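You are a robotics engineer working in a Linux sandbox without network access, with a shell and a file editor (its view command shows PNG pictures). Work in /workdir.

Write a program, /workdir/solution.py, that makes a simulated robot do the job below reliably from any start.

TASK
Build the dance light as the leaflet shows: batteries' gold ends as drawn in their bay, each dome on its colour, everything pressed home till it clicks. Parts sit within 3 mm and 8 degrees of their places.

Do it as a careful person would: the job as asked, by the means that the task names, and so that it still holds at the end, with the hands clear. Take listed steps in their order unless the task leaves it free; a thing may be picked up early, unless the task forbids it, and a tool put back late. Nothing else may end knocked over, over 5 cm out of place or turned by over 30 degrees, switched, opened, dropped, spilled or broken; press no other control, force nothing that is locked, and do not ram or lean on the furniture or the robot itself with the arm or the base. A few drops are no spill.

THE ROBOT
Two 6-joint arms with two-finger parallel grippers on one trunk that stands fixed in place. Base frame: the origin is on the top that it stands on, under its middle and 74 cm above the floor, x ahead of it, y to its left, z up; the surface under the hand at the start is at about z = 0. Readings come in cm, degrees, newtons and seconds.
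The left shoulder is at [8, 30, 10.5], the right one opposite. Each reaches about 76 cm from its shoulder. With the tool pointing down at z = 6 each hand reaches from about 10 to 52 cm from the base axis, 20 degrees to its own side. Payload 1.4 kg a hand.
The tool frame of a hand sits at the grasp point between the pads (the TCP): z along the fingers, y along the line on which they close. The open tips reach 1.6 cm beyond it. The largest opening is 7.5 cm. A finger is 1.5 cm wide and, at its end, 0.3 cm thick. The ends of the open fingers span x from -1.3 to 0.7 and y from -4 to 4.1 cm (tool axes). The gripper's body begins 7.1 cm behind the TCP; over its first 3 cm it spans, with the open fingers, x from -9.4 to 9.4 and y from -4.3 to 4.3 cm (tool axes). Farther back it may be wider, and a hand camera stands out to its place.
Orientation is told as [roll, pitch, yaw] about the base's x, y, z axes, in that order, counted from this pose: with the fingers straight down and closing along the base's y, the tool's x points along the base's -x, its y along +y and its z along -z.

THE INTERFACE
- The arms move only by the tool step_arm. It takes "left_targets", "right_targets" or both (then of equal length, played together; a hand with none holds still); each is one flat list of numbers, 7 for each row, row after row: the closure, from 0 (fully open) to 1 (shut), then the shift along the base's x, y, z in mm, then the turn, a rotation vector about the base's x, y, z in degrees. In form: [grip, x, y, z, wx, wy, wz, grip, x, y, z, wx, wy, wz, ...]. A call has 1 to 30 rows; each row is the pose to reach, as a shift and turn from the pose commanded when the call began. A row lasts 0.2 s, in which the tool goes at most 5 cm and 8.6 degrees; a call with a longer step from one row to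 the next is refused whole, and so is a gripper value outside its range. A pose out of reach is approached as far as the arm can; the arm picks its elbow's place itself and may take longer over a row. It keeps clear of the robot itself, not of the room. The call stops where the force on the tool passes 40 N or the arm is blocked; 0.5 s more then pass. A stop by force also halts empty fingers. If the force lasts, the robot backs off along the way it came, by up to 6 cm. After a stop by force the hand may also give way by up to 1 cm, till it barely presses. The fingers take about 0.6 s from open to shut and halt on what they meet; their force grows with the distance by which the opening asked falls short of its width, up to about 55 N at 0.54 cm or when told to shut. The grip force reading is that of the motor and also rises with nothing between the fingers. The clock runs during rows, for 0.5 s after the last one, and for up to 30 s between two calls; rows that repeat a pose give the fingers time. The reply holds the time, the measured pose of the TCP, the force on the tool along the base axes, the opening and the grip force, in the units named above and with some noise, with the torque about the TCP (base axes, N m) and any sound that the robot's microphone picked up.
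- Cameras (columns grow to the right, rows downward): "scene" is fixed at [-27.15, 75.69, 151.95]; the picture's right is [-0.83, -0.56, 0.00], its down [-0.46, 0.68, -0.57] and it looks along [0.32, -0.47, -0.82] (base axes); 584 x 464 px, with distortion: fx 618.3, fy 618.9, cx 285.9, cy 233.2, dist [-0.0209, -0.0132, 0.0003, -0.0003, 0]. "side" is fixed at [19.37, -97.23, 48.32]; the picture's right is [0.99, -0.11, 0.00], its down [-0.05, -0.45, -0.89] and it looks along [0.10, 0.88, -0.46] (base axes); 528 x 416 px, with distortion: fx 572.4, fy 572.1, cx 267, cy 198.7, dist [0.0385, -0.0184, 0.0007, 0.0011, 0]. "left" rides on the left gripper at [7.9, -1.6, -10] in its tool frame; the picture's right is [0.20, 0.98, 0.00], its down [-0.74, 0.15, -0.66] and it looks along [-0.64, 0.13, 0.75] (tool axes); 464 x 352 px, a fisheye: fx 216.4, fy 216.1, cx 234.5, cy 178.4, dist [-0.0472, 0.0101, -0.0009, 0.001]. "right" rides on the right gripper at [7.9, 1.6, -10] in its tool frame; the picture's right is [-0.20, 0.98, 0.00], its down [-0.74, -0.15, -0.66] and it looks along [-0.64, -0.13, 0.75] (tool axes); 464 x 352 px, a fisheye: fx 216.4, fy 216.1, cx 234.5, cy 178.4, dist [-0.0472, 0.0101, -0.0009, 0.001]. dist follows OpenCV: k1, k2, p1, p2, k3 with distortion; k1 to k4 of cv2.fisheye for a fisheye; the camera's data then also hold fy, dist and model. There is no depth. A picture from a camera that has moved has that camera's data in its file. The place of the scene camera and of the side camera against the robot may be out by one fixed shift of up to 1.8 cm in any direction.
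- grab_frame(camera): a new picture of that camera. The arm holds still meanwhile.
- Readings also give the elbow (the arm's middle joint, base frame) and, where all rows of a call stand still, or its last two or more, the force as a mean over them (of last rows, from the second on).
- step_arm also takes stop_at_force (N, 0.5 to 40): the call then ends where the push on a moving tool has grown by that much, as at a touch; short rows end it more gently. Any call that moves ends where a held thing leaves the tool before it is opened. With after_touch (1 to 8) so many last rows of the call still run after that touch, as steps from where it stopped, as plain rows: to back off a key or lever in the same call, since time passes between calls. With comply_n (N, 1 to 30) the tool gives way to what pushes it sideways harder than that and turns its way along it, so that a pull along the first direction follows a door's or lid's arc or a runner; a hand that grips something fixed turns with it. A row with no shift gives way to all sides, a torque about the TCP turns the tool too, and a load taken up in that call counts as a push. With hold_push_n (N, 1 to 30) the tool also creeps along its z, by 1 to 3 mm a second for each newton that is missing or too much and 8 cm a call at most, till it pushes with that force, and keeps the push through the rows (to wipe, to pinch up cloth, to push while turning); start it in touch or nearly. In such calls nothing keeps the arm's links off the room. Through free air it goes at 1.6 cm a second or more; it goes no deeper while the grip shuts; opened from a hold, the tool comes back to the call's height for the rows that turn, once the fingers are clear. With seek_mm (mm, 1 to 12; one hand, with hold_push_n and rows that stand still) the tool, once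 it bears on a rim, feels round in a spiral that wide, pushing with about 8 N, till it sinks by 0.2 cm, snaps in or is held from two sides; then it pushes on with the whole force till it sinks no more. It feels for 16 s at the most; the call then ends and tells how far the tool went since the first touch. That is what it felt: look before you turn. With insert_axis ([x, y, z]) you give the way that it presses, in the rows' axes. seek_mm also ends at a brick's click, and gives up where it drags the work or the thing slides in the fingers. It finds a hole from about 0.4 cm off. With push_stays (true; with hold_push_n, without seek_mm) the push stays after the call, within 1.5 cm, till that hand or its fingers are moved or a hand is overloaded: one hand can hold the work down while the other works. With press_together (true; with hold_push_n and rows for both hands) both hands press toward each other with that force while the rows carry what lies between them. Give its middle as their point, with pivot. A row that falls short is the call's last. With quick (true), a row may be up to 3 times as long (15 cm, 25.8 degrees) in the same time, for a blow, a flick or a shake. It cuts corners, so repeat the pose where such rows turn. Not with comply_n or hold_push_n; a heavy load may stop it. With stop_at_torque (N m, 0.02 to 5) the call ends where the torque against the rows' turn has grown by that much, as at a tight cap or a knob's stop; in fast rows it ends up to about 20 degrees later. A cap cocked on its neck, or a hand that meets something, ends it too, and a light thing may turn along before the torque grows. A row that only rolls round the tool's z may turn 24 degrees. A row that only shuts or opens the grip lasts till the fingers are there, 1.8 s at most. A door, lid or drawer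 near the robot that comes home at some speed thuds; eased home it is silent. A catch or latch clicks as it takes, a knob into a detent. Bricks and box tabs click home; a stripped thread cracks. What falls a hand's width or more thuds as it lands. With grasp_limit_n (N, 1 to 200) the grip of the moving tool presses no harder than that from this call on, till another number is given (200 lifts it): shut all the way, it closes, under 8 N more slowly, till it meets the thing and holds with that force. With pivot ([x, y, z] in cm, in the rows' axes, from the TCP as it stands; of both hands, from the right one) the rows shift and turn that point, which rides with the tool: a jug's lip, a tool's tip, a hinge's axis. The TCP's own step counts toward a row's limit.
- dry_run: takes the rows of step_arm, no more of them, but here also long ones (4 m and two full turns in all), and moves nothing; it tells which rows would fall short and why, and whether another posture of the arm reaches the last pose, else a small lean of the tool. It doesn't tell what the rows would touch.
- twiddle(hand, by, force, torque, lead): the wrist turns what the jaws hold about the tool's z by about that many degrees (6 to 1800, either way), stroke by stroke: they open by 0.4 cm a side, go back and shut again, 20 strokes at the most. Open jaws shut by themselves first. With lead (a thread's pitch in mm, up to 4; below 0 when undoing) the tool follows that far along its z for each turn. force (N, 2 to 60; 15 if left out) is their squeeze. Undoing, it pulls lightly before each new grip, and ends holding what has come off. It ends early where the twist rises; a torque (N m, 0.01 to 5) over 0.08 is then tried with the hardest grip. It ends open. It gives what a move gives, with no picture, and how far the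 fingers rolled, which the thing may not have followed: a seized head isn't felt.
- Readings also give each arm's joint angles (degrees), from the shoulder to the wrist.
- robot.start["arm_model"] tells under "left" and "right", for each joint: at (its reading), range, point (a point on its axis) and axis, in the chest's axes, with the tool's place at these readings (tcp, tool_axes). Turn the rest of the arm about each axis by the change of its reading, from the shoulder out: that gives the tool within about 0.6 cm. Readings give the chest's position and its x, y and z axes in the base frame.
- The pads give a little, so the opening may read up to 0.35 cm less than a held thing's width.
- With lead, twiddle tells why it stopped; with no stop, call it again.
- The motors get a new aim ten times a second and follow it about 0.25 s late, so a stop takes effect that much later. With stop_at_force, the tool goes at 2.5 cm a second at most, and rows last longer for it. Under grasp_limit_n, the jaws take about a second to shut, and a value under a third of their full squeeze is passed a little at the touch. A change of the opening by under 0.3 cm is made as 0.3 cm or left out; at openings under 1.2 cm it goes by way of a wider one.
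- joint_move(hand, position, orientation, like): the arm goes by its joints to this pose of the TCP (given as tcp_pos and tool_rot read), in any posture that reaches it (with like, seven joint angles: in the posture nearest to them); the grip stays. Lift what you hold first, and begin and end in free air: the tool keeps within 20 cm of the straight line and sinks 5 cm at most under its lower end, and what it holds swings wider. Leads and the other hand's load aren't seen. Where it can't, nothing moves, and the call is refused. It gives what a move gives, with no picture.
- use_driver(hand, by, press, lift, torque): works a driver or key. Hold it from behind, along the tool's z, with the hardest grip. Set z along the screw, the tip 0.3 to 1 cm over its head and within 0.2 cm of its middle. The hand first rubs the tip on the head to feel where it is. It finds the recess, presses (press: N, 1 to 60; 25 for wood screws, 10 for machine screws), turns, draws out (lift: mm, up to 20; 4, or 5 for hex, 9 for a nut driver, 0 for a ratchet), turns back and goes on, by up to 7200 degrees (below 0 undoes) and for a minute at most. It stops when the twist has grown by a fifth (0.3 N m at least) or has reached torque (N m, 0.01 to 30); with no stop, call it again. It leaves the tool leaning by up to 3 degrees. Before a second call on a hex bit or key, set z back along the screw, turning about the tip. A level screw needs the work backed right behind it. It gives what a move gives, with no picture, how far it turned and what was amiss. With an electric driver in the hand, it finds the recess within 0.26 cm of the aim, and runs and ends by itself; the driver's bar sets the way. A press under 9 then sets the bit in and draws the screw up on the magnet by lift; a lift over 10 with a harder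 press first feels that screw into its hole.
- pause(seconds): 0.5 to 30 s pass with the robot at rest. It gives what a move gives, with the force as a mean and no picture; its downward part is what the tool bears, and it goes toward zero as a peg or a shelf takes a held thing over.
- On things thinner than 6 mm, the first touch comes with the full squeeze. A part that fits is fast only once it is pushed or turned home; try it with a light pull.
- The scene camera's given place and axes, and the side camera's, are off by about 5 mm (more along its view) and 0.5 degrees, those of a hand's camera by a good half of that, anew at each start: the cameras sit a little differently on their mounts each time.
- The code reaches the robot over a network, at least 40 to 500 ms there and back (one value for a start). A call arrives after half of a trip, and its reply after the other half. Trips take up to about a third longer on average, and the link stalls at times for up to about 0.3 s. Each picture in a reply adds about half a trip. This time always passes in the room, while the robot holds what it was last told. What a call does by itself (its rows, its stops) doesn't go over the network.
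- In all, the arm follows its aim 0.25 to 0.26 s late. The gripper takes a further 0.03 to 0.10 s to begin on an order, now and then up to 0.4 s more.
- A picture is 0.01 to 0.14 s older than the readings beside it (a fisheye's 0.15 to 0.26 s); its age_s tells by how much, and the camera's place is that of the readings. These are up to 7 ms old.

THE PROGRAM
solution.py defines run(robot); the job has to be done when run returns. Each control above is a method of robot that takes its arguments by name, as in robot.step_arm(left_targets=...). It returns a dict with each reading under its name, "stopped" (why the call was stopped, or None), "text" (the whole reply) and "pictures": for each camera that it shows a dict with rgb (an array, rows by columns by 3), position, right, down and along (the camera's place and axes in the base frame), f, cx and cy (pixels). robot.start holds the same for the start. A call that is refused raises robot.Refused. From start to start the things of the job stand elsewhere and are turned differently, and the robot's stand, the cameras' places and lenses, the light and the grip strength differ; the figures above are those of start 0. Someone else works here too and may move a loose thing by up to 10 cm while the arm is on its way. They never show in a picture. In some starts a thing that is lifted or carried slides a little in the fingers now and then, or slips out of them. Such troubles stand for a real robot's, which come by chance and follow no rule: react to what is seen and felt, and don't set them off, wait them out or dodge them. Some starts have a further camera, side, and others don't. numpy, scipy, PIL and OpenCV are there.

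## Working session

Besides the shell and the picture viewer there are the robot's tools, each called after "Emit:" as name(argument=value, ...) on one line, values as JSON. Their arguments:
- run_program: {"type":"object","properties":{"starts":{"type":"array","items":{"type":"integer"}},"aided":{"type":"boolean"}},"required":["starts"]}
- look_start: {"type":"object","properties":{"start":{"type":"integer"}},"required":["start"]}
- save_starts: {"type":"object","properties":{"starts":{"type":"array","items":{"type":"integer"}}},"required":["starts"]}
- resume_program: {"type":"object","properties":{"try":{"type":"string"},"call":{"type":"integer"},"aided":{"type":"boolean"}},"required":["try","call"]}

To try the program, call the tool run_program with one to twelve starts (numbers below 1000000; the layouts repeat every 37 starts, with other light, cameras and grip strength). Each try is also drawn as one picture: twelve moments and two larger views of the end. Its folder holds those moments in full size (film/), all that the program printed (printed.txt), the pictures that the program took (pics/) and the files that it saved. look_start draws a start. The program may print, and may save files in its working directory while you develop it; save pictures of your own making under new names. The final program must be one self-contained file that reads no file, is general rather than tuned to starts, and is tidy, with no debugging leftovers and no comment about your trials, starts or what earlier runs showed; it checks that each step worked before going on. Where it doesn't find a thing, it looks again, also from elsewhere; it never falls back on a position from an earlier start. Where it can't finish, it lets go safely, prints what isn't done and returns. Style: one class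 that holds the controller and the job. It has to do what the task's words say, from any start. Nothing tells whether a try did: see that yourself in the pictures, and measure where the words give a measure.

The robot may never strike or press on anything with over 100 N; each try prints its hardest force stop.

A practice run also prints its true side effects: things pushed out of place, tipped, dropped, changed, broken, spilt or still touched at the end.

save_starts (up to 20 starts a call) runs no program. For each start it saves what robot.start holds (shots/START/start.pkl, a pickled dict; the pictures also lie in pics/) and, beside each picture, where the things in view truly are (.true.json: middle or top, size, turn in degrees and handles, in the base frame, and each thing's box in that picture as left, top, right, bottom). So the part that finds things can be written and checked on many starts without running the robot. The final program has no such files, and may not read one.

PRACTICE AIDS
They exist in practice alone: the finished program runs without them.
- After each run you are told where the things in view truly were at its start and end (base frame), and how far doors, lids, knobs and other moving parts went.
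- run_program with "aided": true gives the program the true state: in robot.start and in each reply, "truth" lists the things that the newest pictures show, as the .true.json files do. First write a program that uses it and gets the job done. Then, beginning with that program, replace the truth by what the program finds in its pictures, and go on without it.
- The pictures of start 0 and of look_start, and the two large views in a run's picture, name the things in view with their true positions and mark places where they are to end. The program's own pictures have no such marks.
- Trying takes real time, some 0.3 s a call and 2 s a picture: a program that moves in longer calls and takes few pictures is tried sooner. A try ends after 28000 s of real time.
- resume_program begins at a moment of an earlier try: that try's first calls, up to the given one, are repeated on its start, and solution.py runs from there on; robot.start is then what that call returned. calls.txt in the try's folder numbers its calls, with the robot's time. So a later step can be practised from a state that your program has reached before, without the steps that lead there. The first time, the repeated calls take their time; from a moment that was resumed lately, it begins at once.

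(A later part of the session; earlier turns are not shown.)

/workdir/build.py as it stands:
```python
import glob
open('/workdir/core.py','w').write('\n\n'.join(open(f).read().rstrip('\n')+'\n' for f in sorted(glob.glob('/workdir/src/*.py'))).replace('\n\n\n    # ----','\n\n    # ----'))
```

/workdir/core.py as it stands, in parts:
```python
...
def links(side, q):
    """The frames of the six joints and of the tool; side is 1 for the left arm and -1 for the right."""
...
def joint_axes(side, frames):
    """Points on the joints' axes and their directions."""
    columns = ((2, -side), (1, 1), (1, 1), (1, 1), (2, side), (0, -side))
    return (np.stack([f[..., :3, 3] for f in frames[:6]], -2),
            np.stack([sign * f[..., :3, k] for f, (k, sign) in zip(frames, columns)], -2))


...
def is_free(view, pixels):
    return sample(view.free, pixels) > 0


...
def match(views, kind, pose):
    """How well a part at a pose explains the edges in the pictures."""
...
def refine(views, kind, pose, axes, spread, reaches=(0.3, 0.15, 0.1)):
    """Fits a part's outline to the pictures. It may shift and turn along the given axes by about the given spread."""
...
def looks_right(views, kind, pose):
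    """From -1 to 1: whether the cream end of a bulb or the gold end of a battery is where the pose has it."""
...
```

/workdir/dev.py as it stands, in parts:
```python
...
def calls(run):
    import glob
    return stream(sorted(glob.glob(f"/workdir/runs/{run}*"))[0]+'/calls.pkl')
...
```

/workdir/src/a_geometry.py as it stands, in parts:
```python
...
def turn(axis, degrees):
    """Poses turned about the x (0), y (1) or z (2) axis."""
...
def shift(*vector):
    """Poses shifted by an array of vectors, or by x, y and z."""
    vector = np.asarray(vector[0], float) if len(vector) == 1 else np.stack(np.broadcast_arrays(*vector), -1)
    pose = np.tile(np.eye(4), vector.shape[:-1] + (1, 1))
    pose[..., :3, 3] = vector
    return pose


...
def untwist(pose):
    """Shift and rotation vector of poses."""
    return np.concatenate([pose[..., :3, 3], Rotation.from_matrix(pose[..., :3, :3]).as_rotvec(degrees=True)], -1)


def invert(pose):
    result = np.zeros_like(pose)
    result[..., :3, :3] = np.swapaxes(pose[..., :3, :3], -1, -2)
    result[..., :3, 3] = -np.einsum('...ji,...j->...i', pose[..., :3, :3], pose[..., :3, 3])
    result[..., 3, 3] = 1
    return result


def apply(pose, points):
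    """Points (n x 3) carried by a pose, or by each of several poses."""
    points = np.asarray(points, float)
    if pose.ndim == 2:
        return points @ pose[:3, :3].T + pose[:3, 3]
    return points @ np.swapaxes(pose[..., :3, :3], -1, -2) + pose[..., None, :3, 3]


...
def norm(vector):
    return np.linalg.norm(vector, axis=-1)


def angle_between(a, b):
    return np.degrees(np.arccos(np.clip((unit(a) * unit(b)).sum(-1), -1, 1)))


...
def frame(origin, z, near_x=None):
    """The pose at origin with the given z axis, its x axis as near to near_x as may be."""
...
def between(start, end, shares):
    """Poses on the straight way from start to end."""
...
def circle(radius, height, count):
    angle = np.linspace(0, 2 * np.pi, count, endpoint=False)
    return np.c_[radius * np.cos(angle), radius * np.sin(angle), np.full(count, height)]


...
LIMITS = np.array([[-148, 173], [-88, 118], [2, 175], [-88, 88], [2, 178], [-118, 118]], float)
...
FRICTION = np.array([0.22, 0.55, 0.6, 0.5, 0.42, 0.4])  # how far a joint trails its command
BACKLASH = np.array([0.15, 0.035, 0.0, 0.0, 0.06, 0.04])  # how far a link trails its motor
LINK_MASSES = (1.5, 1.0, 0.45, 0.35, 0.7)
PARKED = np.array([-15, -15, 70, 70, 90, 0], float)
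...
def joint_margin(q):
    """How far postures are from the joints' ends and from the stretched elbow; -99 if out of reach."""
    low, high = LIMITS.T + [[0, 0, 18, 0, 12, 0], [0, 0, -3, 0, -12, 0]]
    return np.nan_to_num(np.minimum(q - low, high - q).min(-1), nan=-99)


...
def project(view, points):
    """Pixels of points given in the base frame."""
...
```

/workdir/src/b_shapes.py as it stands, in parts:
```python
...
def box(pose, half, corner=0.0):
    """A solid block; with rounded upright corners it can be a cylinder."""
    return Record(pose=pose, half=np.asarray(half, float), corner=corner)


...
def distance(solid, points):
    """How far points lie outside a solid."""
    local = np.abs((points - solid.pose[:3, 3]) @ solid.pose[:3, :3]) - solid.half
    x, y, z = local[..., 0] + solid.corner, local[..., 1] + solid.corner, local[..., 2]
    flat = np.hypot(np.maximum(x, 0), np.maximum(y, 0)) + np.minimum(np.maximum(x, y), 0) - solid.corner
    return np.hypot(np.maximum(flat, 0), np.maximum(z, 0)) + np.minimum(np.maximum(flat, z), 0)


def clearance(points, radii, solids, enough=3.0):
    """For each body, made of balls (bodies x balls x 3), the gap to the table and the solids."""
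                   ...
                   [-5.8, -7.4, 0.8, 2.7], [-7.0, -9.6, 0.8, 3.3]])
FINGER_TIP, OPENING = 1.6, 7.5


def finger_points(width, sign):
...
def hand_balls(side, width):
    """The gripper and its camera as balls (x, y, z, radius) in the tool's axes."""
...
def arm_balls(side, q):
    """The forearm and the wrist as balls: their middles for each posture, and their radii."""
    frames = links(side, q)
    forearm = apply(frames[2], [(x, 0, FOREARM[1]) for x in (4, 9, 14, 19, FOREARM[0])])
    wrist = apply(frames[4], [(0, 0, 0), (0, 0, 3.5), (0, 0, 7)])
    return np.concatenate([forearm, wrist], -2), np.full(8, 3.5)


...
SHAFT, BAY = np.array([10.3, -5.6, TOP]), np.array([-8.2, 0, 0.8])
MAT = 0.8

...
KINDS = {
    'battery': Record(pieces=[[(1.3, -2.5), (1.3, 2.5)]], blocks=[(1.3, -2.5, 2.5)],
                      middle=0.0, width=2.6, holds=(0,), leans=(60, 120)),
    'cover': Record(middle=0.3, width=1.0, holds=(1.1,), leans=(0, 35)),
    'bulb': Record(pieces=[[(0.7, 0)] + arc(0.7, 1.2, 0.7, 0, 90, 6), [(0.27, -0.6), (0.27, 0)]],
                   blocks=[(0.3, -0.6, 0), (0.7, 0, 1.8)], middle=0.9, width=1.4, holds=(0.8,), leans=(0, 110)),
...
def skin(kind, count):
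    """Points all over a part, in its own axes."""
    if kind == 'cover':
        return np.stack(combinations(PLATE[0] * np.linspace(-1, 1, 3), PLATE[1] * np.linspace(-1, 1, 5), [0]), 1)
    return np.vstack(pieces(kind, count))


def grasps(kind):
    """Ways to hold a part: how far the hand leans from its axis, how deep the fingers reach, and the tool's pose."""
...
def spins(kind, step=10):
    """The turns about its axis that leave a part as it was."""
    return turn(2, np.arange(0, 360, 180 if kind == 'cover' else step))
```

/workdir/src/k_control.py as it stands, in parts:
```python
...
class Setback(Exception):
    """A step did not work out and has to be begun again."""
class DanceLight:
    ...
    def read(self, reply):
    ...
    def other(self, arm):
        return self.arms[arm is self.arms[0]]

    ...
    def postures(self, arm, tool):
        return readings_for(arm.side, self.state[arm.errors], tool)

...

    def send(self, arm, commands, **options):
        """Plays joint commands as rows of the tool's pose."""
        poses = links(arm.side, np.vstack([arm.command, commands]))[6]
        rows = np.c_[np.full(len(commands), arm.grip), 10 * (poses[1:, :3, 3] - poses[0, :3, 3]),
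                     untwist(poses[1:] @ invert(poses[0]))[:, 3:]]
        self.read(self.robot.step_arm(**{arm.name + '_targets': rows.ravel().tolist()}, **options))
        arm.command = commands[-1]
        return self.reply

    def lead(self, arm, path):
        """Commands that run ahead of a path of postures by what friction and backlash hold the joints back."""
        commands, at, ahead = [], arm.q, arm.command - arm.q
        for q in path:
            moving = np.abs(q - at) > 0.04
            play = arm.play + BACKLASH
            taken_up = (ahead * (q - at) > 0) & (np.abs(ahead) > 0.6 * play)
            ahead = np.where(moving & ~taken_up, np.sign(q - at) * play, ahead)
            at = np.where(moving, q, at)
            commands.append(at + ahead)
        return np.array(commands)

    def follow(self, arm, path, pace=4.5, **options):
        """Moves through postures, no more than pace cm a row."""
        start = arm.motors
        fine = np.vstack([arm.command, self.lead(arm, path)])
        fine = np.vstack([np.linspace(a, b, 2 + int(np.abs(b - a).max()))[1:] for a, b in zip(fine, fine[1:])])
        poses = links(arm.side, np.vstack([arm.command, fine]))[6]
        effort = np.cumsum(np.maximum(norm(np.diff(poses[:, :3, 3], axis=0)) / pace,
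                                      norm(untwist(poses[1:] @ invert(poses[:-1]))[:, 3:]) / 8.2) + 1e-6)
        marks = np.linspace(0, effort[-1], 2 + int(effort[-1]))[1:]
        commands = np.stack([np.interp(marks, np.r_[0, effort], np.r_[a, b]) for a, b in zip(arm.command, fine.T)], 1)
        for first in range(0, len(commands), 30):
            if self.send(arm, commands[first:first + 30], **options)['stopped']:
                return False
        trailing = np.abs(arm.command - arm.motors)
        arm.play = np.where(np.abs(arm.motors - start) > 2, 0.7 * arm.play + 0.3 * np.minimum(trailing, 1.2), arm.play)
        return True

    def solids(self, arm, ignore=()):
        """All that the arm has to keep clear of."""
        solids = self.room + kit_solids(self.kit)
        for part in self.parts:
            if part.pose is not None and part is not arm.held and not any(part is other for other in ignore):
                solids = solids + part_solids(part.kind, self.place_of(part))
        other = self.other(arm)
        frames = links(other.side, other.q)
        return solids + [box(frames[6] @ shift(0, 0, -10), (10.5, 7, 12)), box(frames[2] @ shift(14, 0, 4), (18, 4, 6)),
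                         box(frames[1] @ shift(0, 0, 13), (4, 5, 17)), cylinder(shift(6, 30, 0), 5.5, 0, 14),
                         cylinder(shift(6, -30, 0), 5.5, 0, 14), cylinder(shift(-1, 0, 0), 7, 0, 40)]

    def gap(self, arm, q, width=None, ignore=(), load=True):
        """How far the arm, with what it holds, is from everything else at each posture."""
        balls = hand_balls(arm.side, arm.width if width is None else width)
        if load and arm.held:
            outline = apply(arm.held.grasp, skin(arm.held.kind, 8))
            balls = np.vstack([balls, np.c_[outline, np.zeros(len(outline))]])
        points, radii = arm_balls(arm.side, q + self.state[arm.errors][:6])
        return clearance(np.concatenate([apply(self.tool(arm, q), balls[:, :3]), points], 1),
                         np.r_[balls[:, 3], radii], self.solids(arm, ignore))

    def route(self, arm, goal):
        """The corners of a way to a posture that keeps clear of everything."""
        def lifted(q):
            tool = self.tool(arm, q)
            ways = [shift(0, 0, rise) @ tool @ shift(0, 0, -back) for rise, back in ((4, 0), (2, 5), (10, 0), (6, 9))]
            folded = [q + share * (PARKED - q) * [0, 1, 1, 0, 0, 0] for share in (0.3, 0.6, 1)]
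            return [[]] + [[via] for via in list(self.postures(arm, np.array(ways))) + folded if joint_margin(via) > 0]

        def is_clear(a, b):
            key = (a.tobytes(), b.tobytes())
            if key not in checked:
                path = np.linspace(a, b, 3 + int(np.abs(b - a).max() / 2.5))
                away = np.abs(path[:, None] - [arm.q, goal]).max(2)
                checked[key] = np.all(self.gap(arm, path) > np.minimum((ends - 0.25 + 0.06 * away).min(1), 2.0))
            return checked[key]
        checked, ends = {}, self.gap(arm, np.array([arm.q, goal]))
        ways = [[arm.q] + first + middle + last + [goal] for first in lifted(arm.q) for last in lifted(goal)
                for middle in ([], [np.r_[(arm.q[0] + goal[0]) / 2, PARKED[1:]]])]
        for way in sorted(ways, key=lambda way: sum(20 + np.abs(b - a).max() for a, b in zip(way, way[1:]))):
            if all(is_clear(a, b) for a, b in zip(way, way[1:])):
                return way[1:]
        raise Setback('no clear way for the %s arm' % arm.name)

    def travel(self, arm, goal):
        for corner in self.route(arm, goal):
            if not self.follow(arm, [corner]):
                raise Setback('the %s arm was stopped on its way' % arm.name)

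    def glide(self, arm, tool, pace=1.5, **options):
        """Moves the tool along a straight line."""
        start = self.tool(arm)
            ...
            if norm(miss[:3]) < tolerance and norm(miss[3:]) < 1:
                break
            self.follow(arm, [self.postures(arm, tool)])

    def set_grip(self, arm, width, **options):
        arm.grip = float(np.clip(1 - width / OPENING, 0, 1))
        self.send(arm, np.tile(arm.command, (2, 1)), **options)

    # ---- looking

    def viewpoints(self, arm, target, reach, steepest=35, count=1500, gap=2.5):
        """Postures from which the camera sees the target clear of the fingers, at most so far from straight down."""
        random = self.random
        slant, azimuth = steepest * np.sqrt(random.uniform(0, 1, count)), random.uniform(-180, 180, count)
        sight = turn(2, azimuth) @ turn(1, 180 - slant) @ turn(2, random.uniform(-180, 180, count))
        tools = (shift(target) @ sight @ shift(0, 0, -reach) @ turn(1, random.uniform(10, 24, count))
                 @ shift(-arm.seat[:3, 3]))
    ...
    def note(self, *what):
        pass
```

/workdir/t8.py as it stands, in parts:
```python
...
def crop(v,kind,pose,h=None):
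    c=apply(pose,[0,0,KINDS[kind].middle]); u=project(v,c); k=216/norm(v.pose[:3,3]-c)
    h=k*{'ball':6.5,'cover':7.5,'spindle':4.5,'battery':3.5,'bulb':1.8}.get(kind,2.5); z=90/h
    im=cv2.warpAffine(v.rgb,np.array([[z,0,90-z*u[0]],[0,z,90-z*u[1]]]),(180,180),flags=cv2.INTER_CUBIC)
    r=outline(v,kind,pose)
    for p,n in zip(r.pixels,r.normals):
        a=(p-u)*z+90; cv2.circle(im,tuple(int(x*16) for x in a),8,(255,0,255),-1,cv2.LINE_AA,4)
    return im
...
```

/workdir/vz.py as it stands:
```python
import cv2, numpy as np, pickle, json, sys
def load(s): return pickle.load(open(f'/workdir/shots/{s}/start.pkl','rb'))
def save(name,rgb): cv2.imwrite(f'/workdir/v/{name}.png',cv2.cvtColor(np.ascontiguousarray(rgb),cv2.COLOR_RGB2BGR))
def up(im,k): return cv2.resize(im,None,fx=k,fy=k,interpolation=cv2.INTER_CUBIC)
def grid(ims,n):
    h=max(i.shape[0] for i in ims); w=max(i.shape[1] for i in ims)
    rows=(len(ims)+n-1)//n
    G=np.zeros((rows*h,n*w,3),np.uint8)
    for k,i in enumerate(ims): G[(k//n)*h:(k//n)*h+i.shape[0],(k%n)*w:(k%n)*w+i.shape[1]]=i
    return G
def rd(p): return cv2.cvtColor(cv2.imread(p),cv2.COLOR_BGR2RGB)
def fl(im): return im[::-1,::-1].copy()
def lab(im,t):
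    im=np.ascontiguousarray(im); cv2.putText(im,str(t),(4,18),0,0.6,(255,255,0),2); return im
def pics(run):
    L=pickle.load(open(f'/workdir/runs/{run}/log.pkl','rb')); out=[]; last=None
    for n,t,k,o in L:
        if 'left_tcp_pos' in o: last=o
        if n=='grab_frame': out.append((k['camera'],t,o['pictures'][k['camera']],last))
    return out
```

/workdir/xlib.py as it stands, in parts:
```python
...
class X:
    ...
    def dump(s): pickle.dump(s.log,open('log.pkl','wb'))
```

```bash
cd /workdir; grep -v "^left\|^right\|^chest\|^time" runs/012_start0/printed.txt
```

```text
[4 70s] above r p [ 26.48 -34.75   5.35] F [-1.  0.  1.] T [ 0.02  0.   -0.03] w 0.0 42.0 cmd-q [-0.06 -0.08  0.98 -0.35  0.37 -0.76] 
[5 71s] near r p [ 25.77 -34.8    3.31] F [ 0.8 -0.4  0.5] T [ 0.01  0.03 -0.03] w 0.0 42.2 cmd-q [-0.38  0.26  0.77 -0.67  0.57 -0.48] 
[6 72s] down 1 tip [ 25.77 -34.88   1.34] r p [ 25.78 -34.89   2.94] F [ 0.8 -0.4  0.1] T [ 0.03  0.05 -0.03] w 0.0 42.5 cmd-q [-0.21  0.15  0.72 -0.51  0.55 -0.22] 
[7 74s] down 2 tip [ 25.74 -34.89   1.02] r p [ 25.76 -34.91   2.62] F [-0.6  0.5  1.4] T [-0.02  0.02 -0.06] w 0.0 42.2 cmd-q [-0.18  0.2   0.62 -0.46  0.54 -0.18] 
[8 75s] down 3 tip [ 25.66 -34.94   0.76] r p [ 25.67 -34.96   2.36] F [-0.7  0.7  1.9] T [0.   0.   0.01] w 0.0 42.3 cmd-q [-0.04  0.39  0.52 -0.58  0.63 -0.04] 
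[9 76s] down 4 tip [ 25.67 -34.95   0.75] r p [ 25.69 -34.96   2.35] F [-0.3 -0.4  5.3] T [ 0.   -0.01 -0.03] w 0.0 42.8 cmd-q [-0.09  0.68  0.93 -1.26  0.53 -0.09] 
[10 78s] down 5 tip [ 25.66 -34.95   0.74] r p [ 25.68 -34.96   2.34] F [0.5 0.6 8.3] T [ 0.   -0.08 -0.01] w 0.0 41.9 cmd-q [-0.07  0.98  1.34 -1.99  0.63 -0.07] 
[11 79s] down 6 tip [ 25.67 -34.95   0.73] r p [ 25.69 -34.96   2.33] F [0.9 0.6 9.7] T [ 0.03 -0.08  0.03] w 0.0 42.0 cmd-q [-0.07  1.28  1.76 -2.71  0.63 -0.07] 
[12 80s] down 7 tip [ 25.66 -34.95   0.71] r p [ 25.68 -34.96   2.31] F [ 1.   0.1 13.3] T [-0.03 -0.16  0.01] w 0.0 42.1 cmd-q [-0.09  1.64  2.11 -3.4   0.53 -0.09] 
[13 82s] down 8 tip [ 25.66 -34.95   0.71] r p [ 25.68 -34.96   2.31] F [ 2.5  0.7 17.9] T [ 0.01 -0.16  0.03] w 0.0 41.9 cmd-q [-0.09  1.99  2.5  -4.14  0.53 -0.09] 
[14 83s] down 9 tip [ 25.66 -34.95   0.71] r p [ 25.68 -34.96   2.31] F [ 2.2  0.4 19.7] T [-0.02 -0.2   0.03] w 0.0 41.9 cmd-q [-0.09  2.35  2.89 -4.88  0.53 -0.09] 
[15 84s] down 10 tip [ 25.66 -34.95   0.71] r p [ 25.68 -34.96   2.31] F [ 1.8  0.5 22.1] T [ 0.   -0.23 -0.02] w 0.0 42.4 cmd-q [-0.11  2.72  3.26 -5.62  0.53 -0.11] 
[16 86s] down 11 tip [ 25.66 -34.95   0.7 ] r p [ 25.68 -34.96   2.3 ] F [ 0.6  1.2 25.5] T [ 0.   -0.23  0.  ] w 0.0 42.2 cmd-q [-0.13  3.09  3.61 -6.34  0.54 -0.13] 
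[17 87s] down 12 tip [ 25.54 -34.93   0.64] r p [ 25.56 -34.94   2.24] F [ 0.7 -1.  27.8] T [ 0.03 -0.24  0.03] w 0.0 42.2 cmd-q [-0.07  3.45  3.78 -7.1   0.58 -0.07] 
[19 89s] up r p [ 25.95 -35.07   5.39] F [ 1.  -0.7 -1.2] T [-0.01 -0.08  0.02] w 0.0 42.1 cmd-q [ 0.27 -0.42 -0.65  0.45  0.34  0.18] 
[20 92s] touch tip [ 25.73 -35.04   0.79] r p [ 25.74 -35.04   2.39] F [0.1 0.8 0.3] T [-0.04  0.03  0.02] w 0.0 42.4 cmd-q [ 0.62  3.85  4.44 -8.11 -0.38 -0.09] stopped in row 4 (right hand): the force on the tool changed by as much as was asked; the commanded pose now lies on the row's line, as far along as the tool got
stopped in row 4 (right hand): the force on the tool changed by as much as was asked; the commanded pose now lies on the row's line, as far along as the tool got
[21 93s] still r p [ 25.74 -35.05   2.38] F [-1.5  0.6  0.5] T [-0.01 -0.01 -0.03] w 0.0 42.4 cmd-q [ 0.52  3.83  4.43 -8.09 -0.39  0.02] 
[22 96s] push tip [ 25.78 -35.06   0.72] r p [ 25.79 -35.06   2.32] F [ 0.1  0.3 21. ] T [ 0.02 -0.16  0.01] w 0.0 41.9 cmd-q [-0.06 -0.16  0.02  0.14 -0.    0.04] 
[23 97s] still r p [ 25.79 -35.06   2.32] F [ 0.3  0.3 20.7] T [ 0.   -0.18 -0.02] w 0.0 41.9 cmd-q [-0.06 -0.16  0.02  0.14 -0.    0.04] 
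[24 99s] up r p [ 25.89 -35.04   4.96] F [-1.1 -0.6 -1.6] T [-0.03 -0.03  0.  ] w 0.0 42.3 cmd-q [ 0.24 -2.06 -4.79  5.83 -0.35  0.64] 
[26 102s] above r p [ 33.15 -37.16   2.76] F [0.5 0.6 3.6] T [0.1  0.53 0.05] w 0.0 42.6 cmd-q [-0.01 -3.57 -2.57  7.73  0.02  0.49] 
[27 103s] near r p [ 33.07 -37.27   2.7 ] F [ 1.7 -2.5  1.2] T [0.08 0.37 0.16] w 0.0 41.8 cmd-q [ 0.63 -4.65 -2.63  9.35  0.62  0.58] 
[28 104s] down 1 tip [ 34.41 -37.27   1.73] r p [ 33.17 -37.26   2.74] F [ 1.  -2.2  4.6] T [0.16 0.65 0.15] w 0.0 41.8 cmd-q [ 0.47 -4.19 -2.25  8.88  0.49  0.65] 
[29 106s] down 2 tip [ 34.59 -37.33   1.82] r p [ 33.34 -37.32   2.82] F [ 0.7 -1.1  7.3] T [0.23 0.96 0.2 ] w 0.0 43.1 cmd-q [ 0.46 -3.8  -1.95  8.83  0.47  0.67] 
[30 107s] down 3 tip [ 34.98 -37.47   1.95] r p [ 33.71 -37.46   2.93] F [ 2.  -2.9  6.3] T [0.21 0.81 0.17] w 0.0 42.1 cmd-q [ 0.49 -3.85 -1.52  9.4   0.54  0.68] 
[31 108s] down 4 tip [ 34.89 -37.4    1.37] r p [ 33.62 -37.39   2.35] F [ 0.7 -0.4  4.9] T [-0.01  0.   -0.03] w 0.0 42.3 cmd-q [ 0.4  -4.19 -2.23 10.57  0.5   0.59] 
[32 110s] down 5 tip [ 35.15 -37.47   1.36] r p [ 33.87 -37.45   2.33] F [ 0.2 -0.3  4.4] T [ 0.02  0.02 -0.01] w 0.0 42.4 cmd-q [ 0.32 -4.23 -1.96 11.03  0.41  0.6 ] 
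[33 111s] down 6 tip [ 35.29 -37.48   1.35] r p [ 34.01 -37.46   2.31] F [-2.7 -1.   9.5] T [0.06 0.51 0.17] w 0.0 42.3 cmd-q [ 0.27 -4.03 -1.46 10.53  0.43  0.51] 
[34 112s] down 7 tip [ 35.3  -37.51   1.38] r p [ 34.02 -37.49   2.34] F [-3.8 -1.  20.4] T [0.21 2.81 0.16] w 0.0 42.3 cmd-q [ 0.3  -3.45 -0.82  9.24  0.3   0.36] 
[35 114s] down 8 tip [ 35.24 -37.49   1.1 ] r p [ 33.97 -37.47   2.08] F [-4.6 -1.4 23.4] T [0.26 3.13 0.21] w 0.0 42.0 cmd-q [ 0.26 -3.42 -0.31  8.16  0.28  0.35] 
[36 115s] down 9 tip [ 35.24 -37.5    1.09] r p [ 33.97 -37.48   2.06] F [-6.9 -0.8 28. ] T [0.28 3.79 0.27] w 0.0 42.5 cmd-q [ 0.21 -2.83  0.22  6.97  0.15  0.28] 
[37 116s] down 10 tip [ 35.28 -37.69   1.37] r p [ 34.01 -37.64   2.34] F [-1.8  0.4  3.9] T [ 0.04  0.58 -0.03] w 0.0 0.1 cmd-q [ 0.33 -1.47  0.7   5.71 -0.36  0.26] stopped in row 3 (right hand): the force on the tool passed its limit at 43 N (the readings are from after the stop); the commanded pose is now the measured one
stops so far: 1, the hardest at 43 N
stopped in row 3 (right hand): the force on the tool passed its limit at 43 N (the readings are from after the stop); the commanded pose is now the measured one
[39 118s] up r p [ 33.3  -37.14   5.15] F [ 1.5 -0.3 -1.1] T [-0.01 -0.05 -0.07] w 0.0 0.1 cmd-q [ 0.33 -2.15 -0.36  6.56 -0.32 -0.3 ] 
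[40 121s] touch tip [ 36.   -37.76   1.64] r p [ 34.71 -37.74   2.59] F [-0.1 -0.4  0. ] T [-0.03  0.04 -0.03] w 0.0 0.2 cmd-q [-0.15  5.76  5.92 -6.91  0.63 -0.03] stopped in row 4 (right hand): the force on the tool changed by as much as was asked; the commanded pose now lies on the row's line, as far along as the tool got
stops so far: 1, the hardest at 43 N
stopped in row 4 (right hand): the force on the tool changed by as much as was asked; the commanded pose now lies on the row's line, as far along as the tool got
[41 122s] still r p [ 34.7  -37.75   2.58] F [0.9 1.  0.2] T [ 0.02  0.06 -0.03] w 0.0 0.0 cmd-q [-0.22  5.79  5.89 -6.86  0.48 -0.09] 
[42 124s] push tip [ 36.01 -37.89   1.51] r p [ 34.73 -37.86   2.46] F [-7.3  1.1 24.1] T [0.27 3.31 0.1 ] w 0.0 0.0 cmd-q [-0.09 -0.47  0.14  0.1  -0.37 -0.18] 
stops so far: 1, the hardest at 43 N
[43 126s] still r p [ 34.73 -37.86   2.45] F [-9.   1.3 23.6] T [0.28 3.31 0.07] w 0.0 0.0 cmd-q [-0.03 -0.49  0.17  0.08 -0.3  -0.2 ] 
[44 127s] up r p [ 32.56 -36.74   5.96] F [ 0.4 -0.8 -1.5] T [ 0.   -0.08  0.02] w 0.0 0.1 cmd-q [-0.07 -0.77 -3.44  4.02 -0.36  0.23] 
```

```bash
cd /workdir
ls runs/012_start0 runs/012_start0/film; python3 -c "
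import cv2; print(cv2.imread('runs/012_start0/film.png').shape)"
```

```text
runs/012_start0:
calls.pkl
calls.txt
film
film.png
pics
printed.txt
solution.py
views.pkl

runs/012_start0/film:
00_60s.png
01_65s.png
02_71s.png
03_76s.png
04_82s.png
05_87s.png
06_99s.png
07_104s.png
08_111s.png
09_118s.png
10_124s.png
11_127s.png
(1000, 1280, 3)
```

View /workdir/runs/012_start0/film.png

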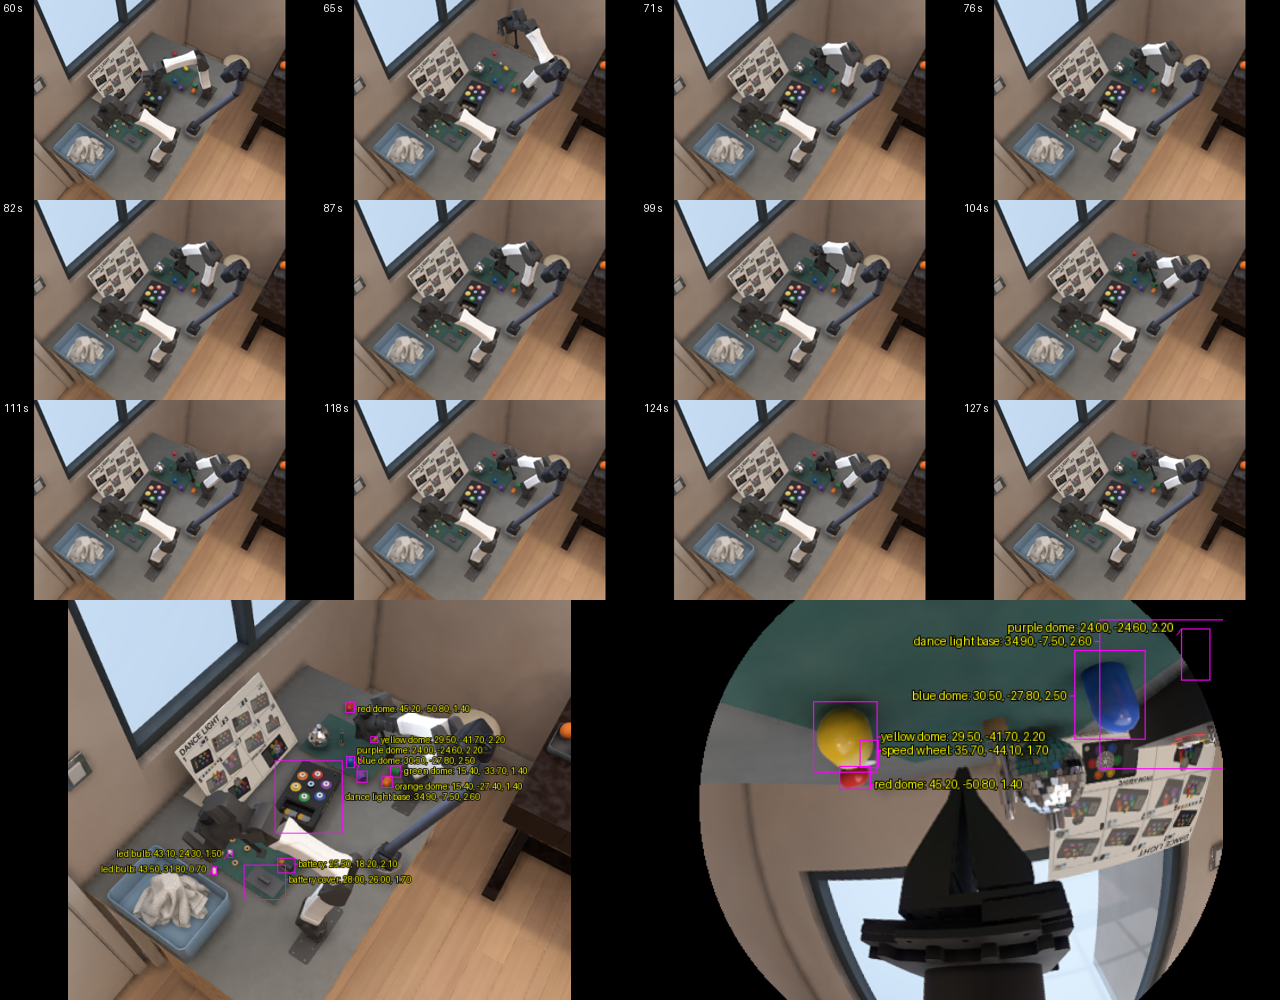

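```bash
cd /workdir; cat > t9.py <<'E'
from dev import *
import re
C=calls('012_start0'); name,side='right',-1
L=[l for l in open('runs/012_start0/printed.txt') if 'cmd-q' in l]
D={int(l[1:].split()[0]):np.array(re.search(r'cmd-q \[(.*?)\]',l).group(1).split(),float) for l in L}
for n,f,k,o in C:
    if f=='step_arm' and n in D:
        q=np.delete(o[name+'_joint angles'],2)
        fr=links(side,q); p,a=joint_axes(side,fr); F=np.array(o.get(name+'_mean force',o[name+'_ft_force'])); M=np.array(o[name+'_torque'])
        tau=(np.cross(a,(fr[6][:3,3]-p)/100)@F)+a@M
        if n<18 or 27<n<37: print(n,q,'tau',tau,'d',D[n],'k',-tau/np.radians(D[n]+1e-9))
E
python3 t9.py
```

```text
4 [-10.3   2.1 119.3  63.1  88.3 -12.3] tau [-0.07 -0.14  0.13  0.3   0.01  0.03] d [-0.06 -0.08  0.98 -0.35  0.37 -0.76] k [-68.39 -97.79  -7.76  48.76  -1.84   2.4 ]
5 [-10.7   3.2 123.4  59.   88.8 -13.1] tau [-0.07 -0.12 -0.34 -0.14  0.04  0.01] d [-0.38  0.26  0.77 -0.67  0.57 -0.48] k [-11.1   26.22  25.18 -11.79  -3.75   1.44]
6 [-10.8   3.5 123.9  58.2  88.8 -13.2] tau [ 0.08 -0.12 -0.1   0.12 -0.11  0.06] d [-0.21  0.15  0.72 -0.51  0.55 -0.22] k [23.13 45.58  8.33 13.2  11.63 14.39]
7 [-10.9   3.7 124.5  57.4  88.8 -13.3] tau [ 0.04 -0.17 -0.17  0.06 -0.06  0.08] d [-0.18  0.2   0.62 -0.46  0.54 -0.18] k [12.45 47.65 15.49  8.04  6.14 26.91]
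8 [-10.9   3.9 124.9  56.8  88.8 -13.4] tau [ 0.07 -0.21 -0.17  0.1  -0.04  0.01] d [-0.04  0.39  0.52 -0.58  0.63 -0.04] k [103.32  30.73  18.65   9.4    3.92   9.12]
9 [-11.    4.  124.9  56.8  88.8 -13.4] tau [ 0.13 -0.79 -0.85  0.14 -0.1   0.06] d [-0.09  0.68  0.93 -1.26  0.53 -0.09] k [80.27 66.83 52.53  6.51 11.23 41.21]
10 [-10.9   4.  124.9  56.7  88.8 -13.4] tau [ 0.11 -1.58 -1.58  0.33 -0.05  0.04] d [-0.07  0.98  1.34 -1.99  0.63 -0.07] k [86.03 92.62 67.62  9.37  4.91 32.95]
11 [-10.9   4.  125.   56.7  88.8 -13.4] tau [ 0.14 -2.11 -2.14  0.45 -0.06 -0.  ] d [-0.07  1.28  1.76 -2.71  0.63 -0.07] k [118.23  94.6   69.63   9.56   5.28  -0.32]
12 [-11.    4.  125.   56.7  88.8 -13.4] tau [ 0.28 -2.88 -3.03  0.43 -0.12  0.05] d [-0.09  1.64  2.11 -3.4   0.53 -0.09] k [177.89 100.77  82.36   7.18  12.77  34.09]
13 [-11.    4.  125.   56.7  88.8 -13.4] tau [ 0.31 -3.42 -3.47  0.68 -0.14  0.04] d [-0.09  1.99  2.5  -4.14  0.53 -0.09] k [197.81  98.55  79.61   9.36  15.66  25.47]
14 [-11.    4.  125.   56.7  88.8 -13.4] tau [ 0.29 -3.91 -3.92  0.8  -0.09  0.04] d [-0.09  2.35  2.89 -4.88  0.53 -0.09] k [181.76  95.45  77.63   9.4    9.26  25.96]
15 [-10.9   4.  125.   56.7  88.8 -13.4] tau [ 0.1  -4.34 -4.2   1.02  0.01  0.07] d [-0.11  2.72  3.26 -5.62  0.53 -0.11] k [53.36 91.4  73.83 10.37 -0.96 35.27]
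16 [-10.9   4.  125.   56.7  88.8 -13.4] tau [ 0.09 -4.84 -4.69  1.17  0.06  0.04] d [-0.13  3.09  3.61 -6.34  0.54 -0.13] k [39.57 89.73 74.38 10.54 -6.05 19.6 ]
17 [-10.9   4.  125.2  56.6  88.8 -13.4] tau [ 0.21 -5.16 -4.91  1.36 -0.03  0.04] d [-0.07  3.45  3.78 -7.1   0.58 -0.07] k [169.11  85.66  74.4   10.96   3.19  30.16]
28 [-20.3 -18.3 156.4  -2.4  74.3 -15.6] tau [-0.31 -0.66 -1.57 -0.36  0.12 -0.07] d [ 0.47 -4.19 -2.25  8.88  0.49  0.65] k [ 38.26  -9.04 -40.09   2.33 -14.5    5.95]
29 [-20.3 -18.3 156.6  -3.3  74.3 -15.6] tau [-0.26 -0.67 -1.46 -0.07  0.07 -0.03] d [ 0.46 -3.8  -1.95  8.83  0.47  0.67] k [ 32.18 -10.17 -42.9    0.43  -8.71   2.76]
30 [-20.3 -17.7 156.7  -5.   74.3 -15.7] tau [-0.36 -1.07 -2.13 -0.5   0.1  -0.05] d [ 0.49 -3.85 -1.52  9.4   0.54  0.68] k [ 42.64 -15.9  -80.46   3.04 -10.91   4.41]
31 [-20.2 -16.8 157.8  -7.1  74.3 -15.6] tau [-0.31 -1.19 -1.7  -0.74  0.09 -0.04] d [ 0.4  -4.19 -2.23 10.57  0.5   0.59] k [ 44.77 -16.32 -43.71   4.03 -10.89   3.76]
32 [-20.2 -16.2 158.1  -8.6  74.3 -15.6] tau [-0.12 -1.16 -1.45 -0.58 -0.04  0.01] d [ 0.32 -4.23 -1.96 11.03  0.41  0.6 ] k [ 21.23 -15.74 -42.26   3.03   6.13  -0.51]
33 [-20.1 -15.9 158.1  -9.2  74.3 -15.5] tau [-0.4  -2.01 -2.17 -0.53  0.03 -0.12] d [ 0.27 -4.03 -1.46 10.53  0.43  0.51] k [ 84.22 -28.59 -85.22   2.87  -4.18  13.66]
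34 [-20.1 -15.8 157.9  -8.9  74.5 -15.4] tau [-0.26 -2.81 -3.43  0.3   0.13  0.05] d [ 0.3  -3.45 -0.82  9.24  0.3   0.36] k [  50.41  -46.72 -239.65   -1.84  -25.36   -7.35]
35 [-20.1 -15.3 157.8  -8.9  74.5 -15.4] tau [-0.18 -2.94 -3.36  0.57  0.07  0.08] d [ 0.26 -3.42 -0.31  8.16  0.28  0.35] k [  38.96  -49.27 -621.28   -4.    -13.62  -12.48]
36 [-20.1 -15.2 157.8  -8.9  74.6 -15.3] tau [-0.14 -3.46 -3.7   0.89  0.06  0.07] d [ 0.21 -2.83  0.22  6.97  0.15  0.28] k [ 38.35 -70.06 962.46  -7.31 -22.8  -14.44]
```

```bash
cd /workdir
python3 - <<'E'
import re
s=open('/workdir/src/k_control.py').read()
a=s.index('    def send(self'); b=s.index('    def solids(self')
s=s[:a]+'''    def send(self, arm, commands, **options):
        """Plays joint commands as rows of the tool's pose; False if the arm was stopped."""
        poses = links(arm.side, np.vstack([arm.command, commands]))[6]
        rows = np.c_[np.full(len(commands), arm.grip), 10 * (poses[1:, :3, 3] - poses[0, :3, 3]),
                     untwist(poses[1:] @ invert(poses[0]))[:, 3:]]
        self.read(self.robot.step_arm(**{arm.name + '_targets': rows.ravel().tolist()}, **options))
        arm.command = arm.motors.copy() if self.reply['stopped'] else commands[-1]
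        return not self.reply['stopped']

    def drive(self, arm, corners, pace=4.5, **options):
        """Plays joint commands along straight stretches, no more than pace cm a row."""
        fine = np.vstack([arm.command, corners])
        fine = np.vstack([np.linspace(a, b, 2 + int(np.abs(b - a).max()))[1:] for a, b in zip(fine, fine[1:])])
        poses = links(arm.side, np.vstack([arm.command, fine]))[6]
        effort = np.cumsum(np.maximum(norm(np.diff(poses[:, :3, 3], axis=0)) / pace,
                                      norm(untwist(poses[1:] @ invert(poses[:-1]))[:, 3:]) / 8.2) + 1e-6)
        marks = np.linspace(0, effort[-1], 2 + int(effort[-1]))[1:]
        commands = np.stack([np.interp(marks, np.r_[0, effort], np.r_[a, b]) for a, b in zip(arm.command, fine.T)], 1)
        return all(self.send(arm, commands[first:first + 30], **options) for first in range(0, len(commands), 30))

    def lead(self, arm, path):
        """Commands that run ahead of a path of postures by what friction and backlash hold the joints back."""
        commands, at, ahead, play = [], arm.q, arm.command - arm.q, arm.play + BACKLASH
        for q in path:
            moving, way = np.abs(q - at) > 0.03, np.sign(q - at)
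            needed = play * np.interp(np.abs(q - at), (0.1, 0.8), (0.7, 1))
            ahead = np.where(moving, way * np.clip(way * ahead, needed, play + 0.3), np.clip(ahead, -play - 0.3, play + 0.3))
            at = np.where(moving, q, at)
            commands.append(at + ahead)
        return np.array(commands)

    def follow(self, arm, path, pace=4.5):
        """Moves through postures in free air, and learns from it how far the joints trail."""
        stretch = path[-1] - np.vstack([arm.q, path])[-2]
        if not self.drive(arm, self.lead(arm, path), pace):
            raise Setback('the %s arm was stopped on its way' % arm.name)
        way = np.sign(stretch) * (np.abs(stretch) > 3)
        excess = np.abs(way) * (arm.command - arm.motors) - way * arm.play
        arm.play = np.clip(arm.play + 0.15 * way * excess, 0.5 * FRICTION, 2 * FRICTION)
        arm.command = arm.command - excess * np.where(np.abs(excess).max() > 1, 1, 0.15)

'''+s[b:]
a=s.index('    def gap(self'); b=s.index('    # ---- looking')
s=s[:a]+'''    def gap(self, arm, q, width=None, ignore=(), load=True):
        """How far the arm, with what it holds, is from everything else at each posture."""
        balls = hand_balls(arm.side, arm.width if width is None else width)
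        if load and arm.held:
            rim = apply(arm.held.grasp, skin(arm.held.kind, 8))
            balls = np.vstack([balls, np.c_[rim, np.zeros(len(rim))]])
        hand = apply(self.tool(arm, q), balls[:, :3])
        own = apply(invert(links(arm.side, q)[1]), np.zeros((1, 3))) + hand @ links(arm.side, q)[1][:, :3, :3]
        folded = (distance(UPPER_ARM_SOLID, own) - balls[:, 3]).min(1)
        points, radii = arm_balls(arm.side, q + self.state[arm.errors][:6])
        return np.minimum(folded, clearance(np.concatenate([hand, points], 1), np.r_[balls[:, 3], radii],
                                            self.solids(arm, ignore)))

    def route(self, arm, goal):
        """The corners of a way to a posture that keeps clear of everything."""
        def is_clear(a, b):
            path = np.linspace(a, b, 3 + int(np.abs(b - a).max() / 2))
            away = np.abs(path[:, None] - [arm.q, goal]).max(2)
            return np.all(self.gap(arm, path) > np.minimum((ends - 0.25 + 0.06 * away).min(1), 2.0))

        def ways_out(q):
            tool = self.tool(arm, q)
            lifted = [shift(0, 0, rise) @ tool @ shift(0, 0, -back) for rise, back in ((4, 0), (2, 5), (10, 0), (6, 9))]
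            folded = [q + share * (PARKED - q) * [0, 1, 1, 0, 0, 0] for share in (0.3, 0.6, 1)]
            return [[q]] + [[q, via] for via in list(self.postures(arm, np.array(lifted))) + folded
                            if joint_margin(via) > 0 and is_clear(q, via)]

        def length(way):
            return (20 + np.abs(np.diff(way, axis=0)).max(1)).sum()
        ends = self.gap(arm, np.array([arm.q, goal]))
        if is_clear(arm.q, goal):
            return [goal]
        trees = ways_out(arm.q), ways_out(goal)
        pairs = [(first, last) for first in trees[0] for last in trees[1]]
        for _ in range(300):
            for first, last in sorted(pairs, key=lambda pair: length(pair[0] + pair[1][::-1])):
                if is_clear(first[-1], last[-1]):
                    way, corners = first + last[::-1], []
                    while len(way) > 1:
                        way = way[next((k for k in range(len(way) - 1, 1, -1) if is_clear(way[0], way[k])), 1):]
                        corners.append(way[0])
                    return corners
            target = self.random.uniform([-70, -40, 40, -30, 40, -110], [90, 50, 140, 85, 140, 110])
            nearest = [min(tree, key=lambda way: norm(way[-1] - target)) for tree in trees]
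            steps = [way[-1] + (target - way[-1]) * min(1, 35 / norm(target - way[-1])) for way in nearest]
            pairs = []
            for k, (way, step) in enumerate(zip(nearest, steps)):
                if is_clear(way[-1], step):
                    trees[k].append(way + [step])
                    pair = [trees[k][-1], min(trees[1 - k], key=lambda other: norm(other[-1] - step))]
                    pairs.append(pair[::1 - 2 * k])
        raise Setback('no clear way for the %s arm' % arm.name)

    def travel(self, arm, goal):
        for corner in self.route(arm, goal):
            self.follow(arm, [corner], 3.0 if arm.held else 4.5)

    def line(self, arm, tool):
        """The postures that lead the tool along a straight line."""
        start = self.tool(arm)
        count = 2 + int(norm(tool[:3, 3] - start[:3, 3]))
        path = self.postures(arm, between(start, tool, np.linspace(0, 1, count)[1:]))
        if np.isnan(path).any():
            raise Setback('out of reach')
        return np.clip(path, *LIMITS.T)

    def glide(self, arm, tool, pace=1.0):
        if not self.drive(arm, self.lead(arm, self.line(arm, tool)), pace):
            raise Setback('the %s hand was stopped' % arm.name)

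    def settle(self, arm, tool, tolerance=0.05):
        """Nudges the joints till the tool rests at the pose."""
        for _ in range(5):
            miss = untwist(invert(tool) @ self.tool(arm))
            self.note('settle', miss)
            if norm(miss[:3]) < tolerance and norm(miss[3:]) < 1:
                break
            self.glide(arm, tool)

    def press(self, arm, tool, point, force):
        """Aims the tool at a pose and winds the soft joints up so far that it bears down on the point with the force."""
        q = self.line(arm, tool)[-1]
        pivots, axes = joint_axes(arm.side, links(arm.side, q))
        wound = np.degrees(np.cross(axes, (point - pivots) / 100) @ (-force * Z) / STIFFNESS)
        return self.drive(arm, [q + np.clip(10 * wound, -1, 1) * (arm.play + BACKLASH) + wound], 0.8)

    def set_grip(self, arm, width, **options):
        arm.grip = float(np.clip(1 - width / OPENING, 0, 1))
        self.send(arm, np.tile(arm.command, (2, 1)), **options)

'''+s[b:]
open('/workdir/src/k_control.py','w').write(s)
s=open('/workdir/src/a_geometry.py').read()
s=s.replace("LINK_MASSES =","STIFFNESS = np.array([80, 80, 80, 10, 10, 10])  # N m per radian\nLINK_MASSES =")
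open('/workdir/src/a_geometry.py','w').write(s)
s=open('/workdir/src/b_shapes.py').read()
s=s.replace("FINGER_TIP, OPENING = 1.6, 7.5\n","FINGER_TIP, OPENING = 1.6, 7.5\nUPPER_ARM_SOLID = box(shift(0, 0, 13), (3.5, 4, 16))\n")
open('/workdir/src/b_shapes.py','w').write(s)
s=open('/workdir/src/k_control.py').read()
s=s.replace("""        own = apply(invert(links(arm.side, q)[1]), np.zeros((1, 3))) + hand @ links(arm.side, q)[1][:, :3, :3]
        folded = (distance(UPPER_ARM_SOLID, own) - balls[:, 3]).min(1)
""","""        folded = (distance(UPPER_ARM_SOLID, apply(invert(links(arm.side, q)[1]), hand)) - balls[:, 3]).min(1)
""")
open('/workdir/src/k_control.py','w').write(s)
E
cat > src/m_plan.py <<'E'
    # ---- planning

    def place_of(self, part):
        return self.kit @ part.seat if part.built else part.pose

    def rate(self, arm, part, tools, width):
        """How good each pose of the tool is for taking or leaving a part; -inf where it won't do."""
        shape, tools = tools.shape[:-2], tools.reshape(-1, 4, 4)
        score = np.full(len(tools), -np.inf)
        able = np.flatnonzero((tools[:, 2, 2] < 0.35) & (np.abs(tools[:, 2, 1]) < 0.55))
        q = self.postures(arm, tools[able])
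        margin = np.minimum(joint_margin(q), joint_margin(self.postures(arm, shift(0, 0, HOVER) @ tools[able])))
        able, q, margin = able[margin > 2], q[margin > 2], margin[margin > 2]
        if len(able):
            gap = self.gap(arm, q, width, ignore=[part], load=False)
            ease = np.minimum(gap, 0.5) * 6 + np.minimum(gap, 1.5) + np.minimum(margin, 15) / 8
            score[able] = np.where(gap > 0.1, ease, -np.inf)
        return score.reshape(shape)

    def plan(self, arm, part, pose, goal):
        """The best way for an arm to carry a part from a pose to a goal in one grasp, or None."""
        kind = KINDS[part.kind]
        lean, depth, holds = grasps(part.kind)
        if part.kind != 'cover':
            pose, goal = frame(pose[:3, 3], pose[:3, 2]), frame(goal[:3, 3], goal[:3, 2])
        takes = pose @ spins(part.kind) @ holds[:, None]
        taking = self.rate(arm, part, takes, kind.width + 1.2) - 8 * np.abs(takes[..., 2, 1])
        usable = np.isfinite(taking.max(1))
        leaves = goal @ spins(part.kind) @ holds[usable, None]
        leaving = self.rate(arm, part, leaves, kind.width + 0.7) - 8 * np.abs(leaves[..., 2, 1]) - 2 * leaves[..., 2, 2]
        if not np.isfinite(leaving).any():
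            return None
        total = taking[usable].max(1) + leaving.max(1) + 6 * depth[usable]
        best = total.argmax()
        return Record(arm=arm, score=total[best], lean=lean[usable][best], depth=depth[usable][best],
                      take=takes[usable][best, taking[usable][best].argmax()], leave=leaves[best, leaving[best].argmax()],
                      hold=holds[usable][best])
E
sed -i 's/^MAT = 0.8/MAT, HOVER = 0.8, 2.5/' src/b_shapes.py
python3 build.py
cat > t10.py <<'E'
# fit part poses of start 0 from close-ups (for experiments)
from t8 import *
out=[]
for p in P:
    c=apply(p.pose,[0,0,KINDS[p.kind].middle])
    ok=sorted([v for v in V if is_free(v,project(v,c+circle(1.5,0,6))).all()],key=lambda v:norm(v.pose[:3,3]-c)*(1+angle_between(v.pose[:3,3]-c,Z)/90))[:3]
    H=[shift(c)@turn(2,a)@shift(-c)@p.pose for a in (range(0,360,20) if abs(p.pose[2,2])<.5 and p.kind!='battery' else [0,180] if p.kind=='battery' else [0])]
    H=[refine(ok,p.kind,h,shift(c),[.3,.3,.03,.5,.5,15],(.3,.2,.15)) for h in H]
    h=max(H,key=lambda h:match(ok,p.kind,h)+.2*looks_right(ok,p.kind,h))
    print(p.kind,p.colour,round(match(ok,p.kind,h),2),c,apply(h,[0,0,KINDS[p.kind].middle])-c,h[:3,2],round(looks_right(ok,p.kind,h),2),[round(norm(v.pose[:3,3]-c)) for v in ok])
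    p.pose=h
pickle.dump(P,open('parts0.pkl','wb'))
E
python3 t10.py
```

```text
battery None 0.57 [25.5 18.2  2.1] [-0.34 -0.09 -0.03] [ 1.    0.01 -0.  ] 0.93 [11, 11, 17]
battery None 0.42 [25.5 12.6  2.1] [-0.15  0.08 -0.01] [ 1.    0.04 -0.  ] 0.94 [13, 18, 15]
cover None 0.64 [28.  26.   1.1] [-0.24  0.09 -0.  ] [-0.01 -0.    1.  ] 0.0 [18, 15, 15]
bulb None 0.19 [43.5 31.8  0.7] [-0.07  0.06  0.02] [-0.64  0.77  0.  ] 0.8 [22, 22, 29]
bulb None 0.2 [33.   6.8  0.7] [-0.16 -0.06  0.  ] [-0.19  0.98  0.  ] 0.71 [17, 18, 15]
bulb None 0.71 [43.1 24.3  1.5] [-0.21  0.01  0.02] [ 0.91 -0.42 -0.  ] 0.98 [18, 15, 15]
bulb None 0.3 [46.8 12.7  1.5] [-0.06  0.2  -0.01] [0.84 0.54 0.  ] 0.74 [24, 29, 28]
bulb None 0.03 [51.3 30.4  0.7] [-0.1   0.18  0.04] [ 0.71 -0.7  -0.  ] 0.88 [23, 29, 42]
bulb None 0.19 [32.  14.   1.5] [-0.07 -0.07  0.  ] [-0.98  0.18  0.  ] 0.7 [11, 13, 13]
dome red 0.88 [ 45.29 -50.77   1.4 ] [ 0.08 -0.22 -0.  ] [-0.37  0.93  0.01] 0.0 [20, 21, 26]
dome orange 0.8 [ 15.5 -27.4   1.4] [-0.06 -0.28  0.02] [-0.01  1.    0.01] 0.0 [20, 21, 25]
dome yellow 0.92 [ 29.46 -41.79   2.2 ] [ 0.2  -0.18  0.03] [-0.92  0.39  0.01] 0.0 [15, 12, 13]
dome green 0.78 [ 16.96 -32.89   1.4 ] [-0.   -0.15  0.02] [ 0.93 -0.37 -0.  ] 0.0 [23, 21, 24]
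dome blue 0.78 [ 30.5 -27.8   2.4] [ 0.08 -0.05  0.03] [0. 0. 1.] 0.0 [16, 15, 15]
dome purple 0.74 [ 24.06 -24.52   2.2 ] [-0.1  -0.14  0.03] [ 0.8 -0.6  0. ] 0.0 [11, 14, 18]
knob None 0.86 [ 35.75 -44.1    1.7 ] [-0.   -0.16 -0.02] [0.01 0.01 1.  ] 0.0 [15, 21, 15]
spindle None 0.38 [ 38.1  -34.12   4.6 ] [ 0.07  0.09 -0.01] [-0.  0.  1.] 0.0 [13, 20, 16]
ball None 0.23 [ 44.57 -29.1    5.3 ] [-0.17  0.11  0.02] [0.01 0.01 1.  ] 0.0 [13, 13, 15]
```

```bash
cd /workdir; cat > t11.py <<'E'
from t8 import *
P=pickle.load(open('parts0.pkl','rb')); ims=[]
for p in P[3:9]:
    c=apply(p.pose,[0,0,KINDS[p.kind].middle])
    ok=sorted([v for v in V if is_free(v,project(v,c+circle(1.5,0,6))).all()],key=lambda v:norm(v.pose[:3,3]-c)*(1+angle_between(v.pose[:3,3]-c,Z)/90))[:3]
    ims+=[vz.lab(crop(v,p.kind,p.pose),f'{norm(v.pose[:3,3]-c):.0f} {angle_between(v.pose[:3,3]-c,Z):.0f} {v.arm[0]}') for v in ok]
vz.save('a',vz.grid(ims,6))
E
python3 t11.py
```

```text
(no output)
```

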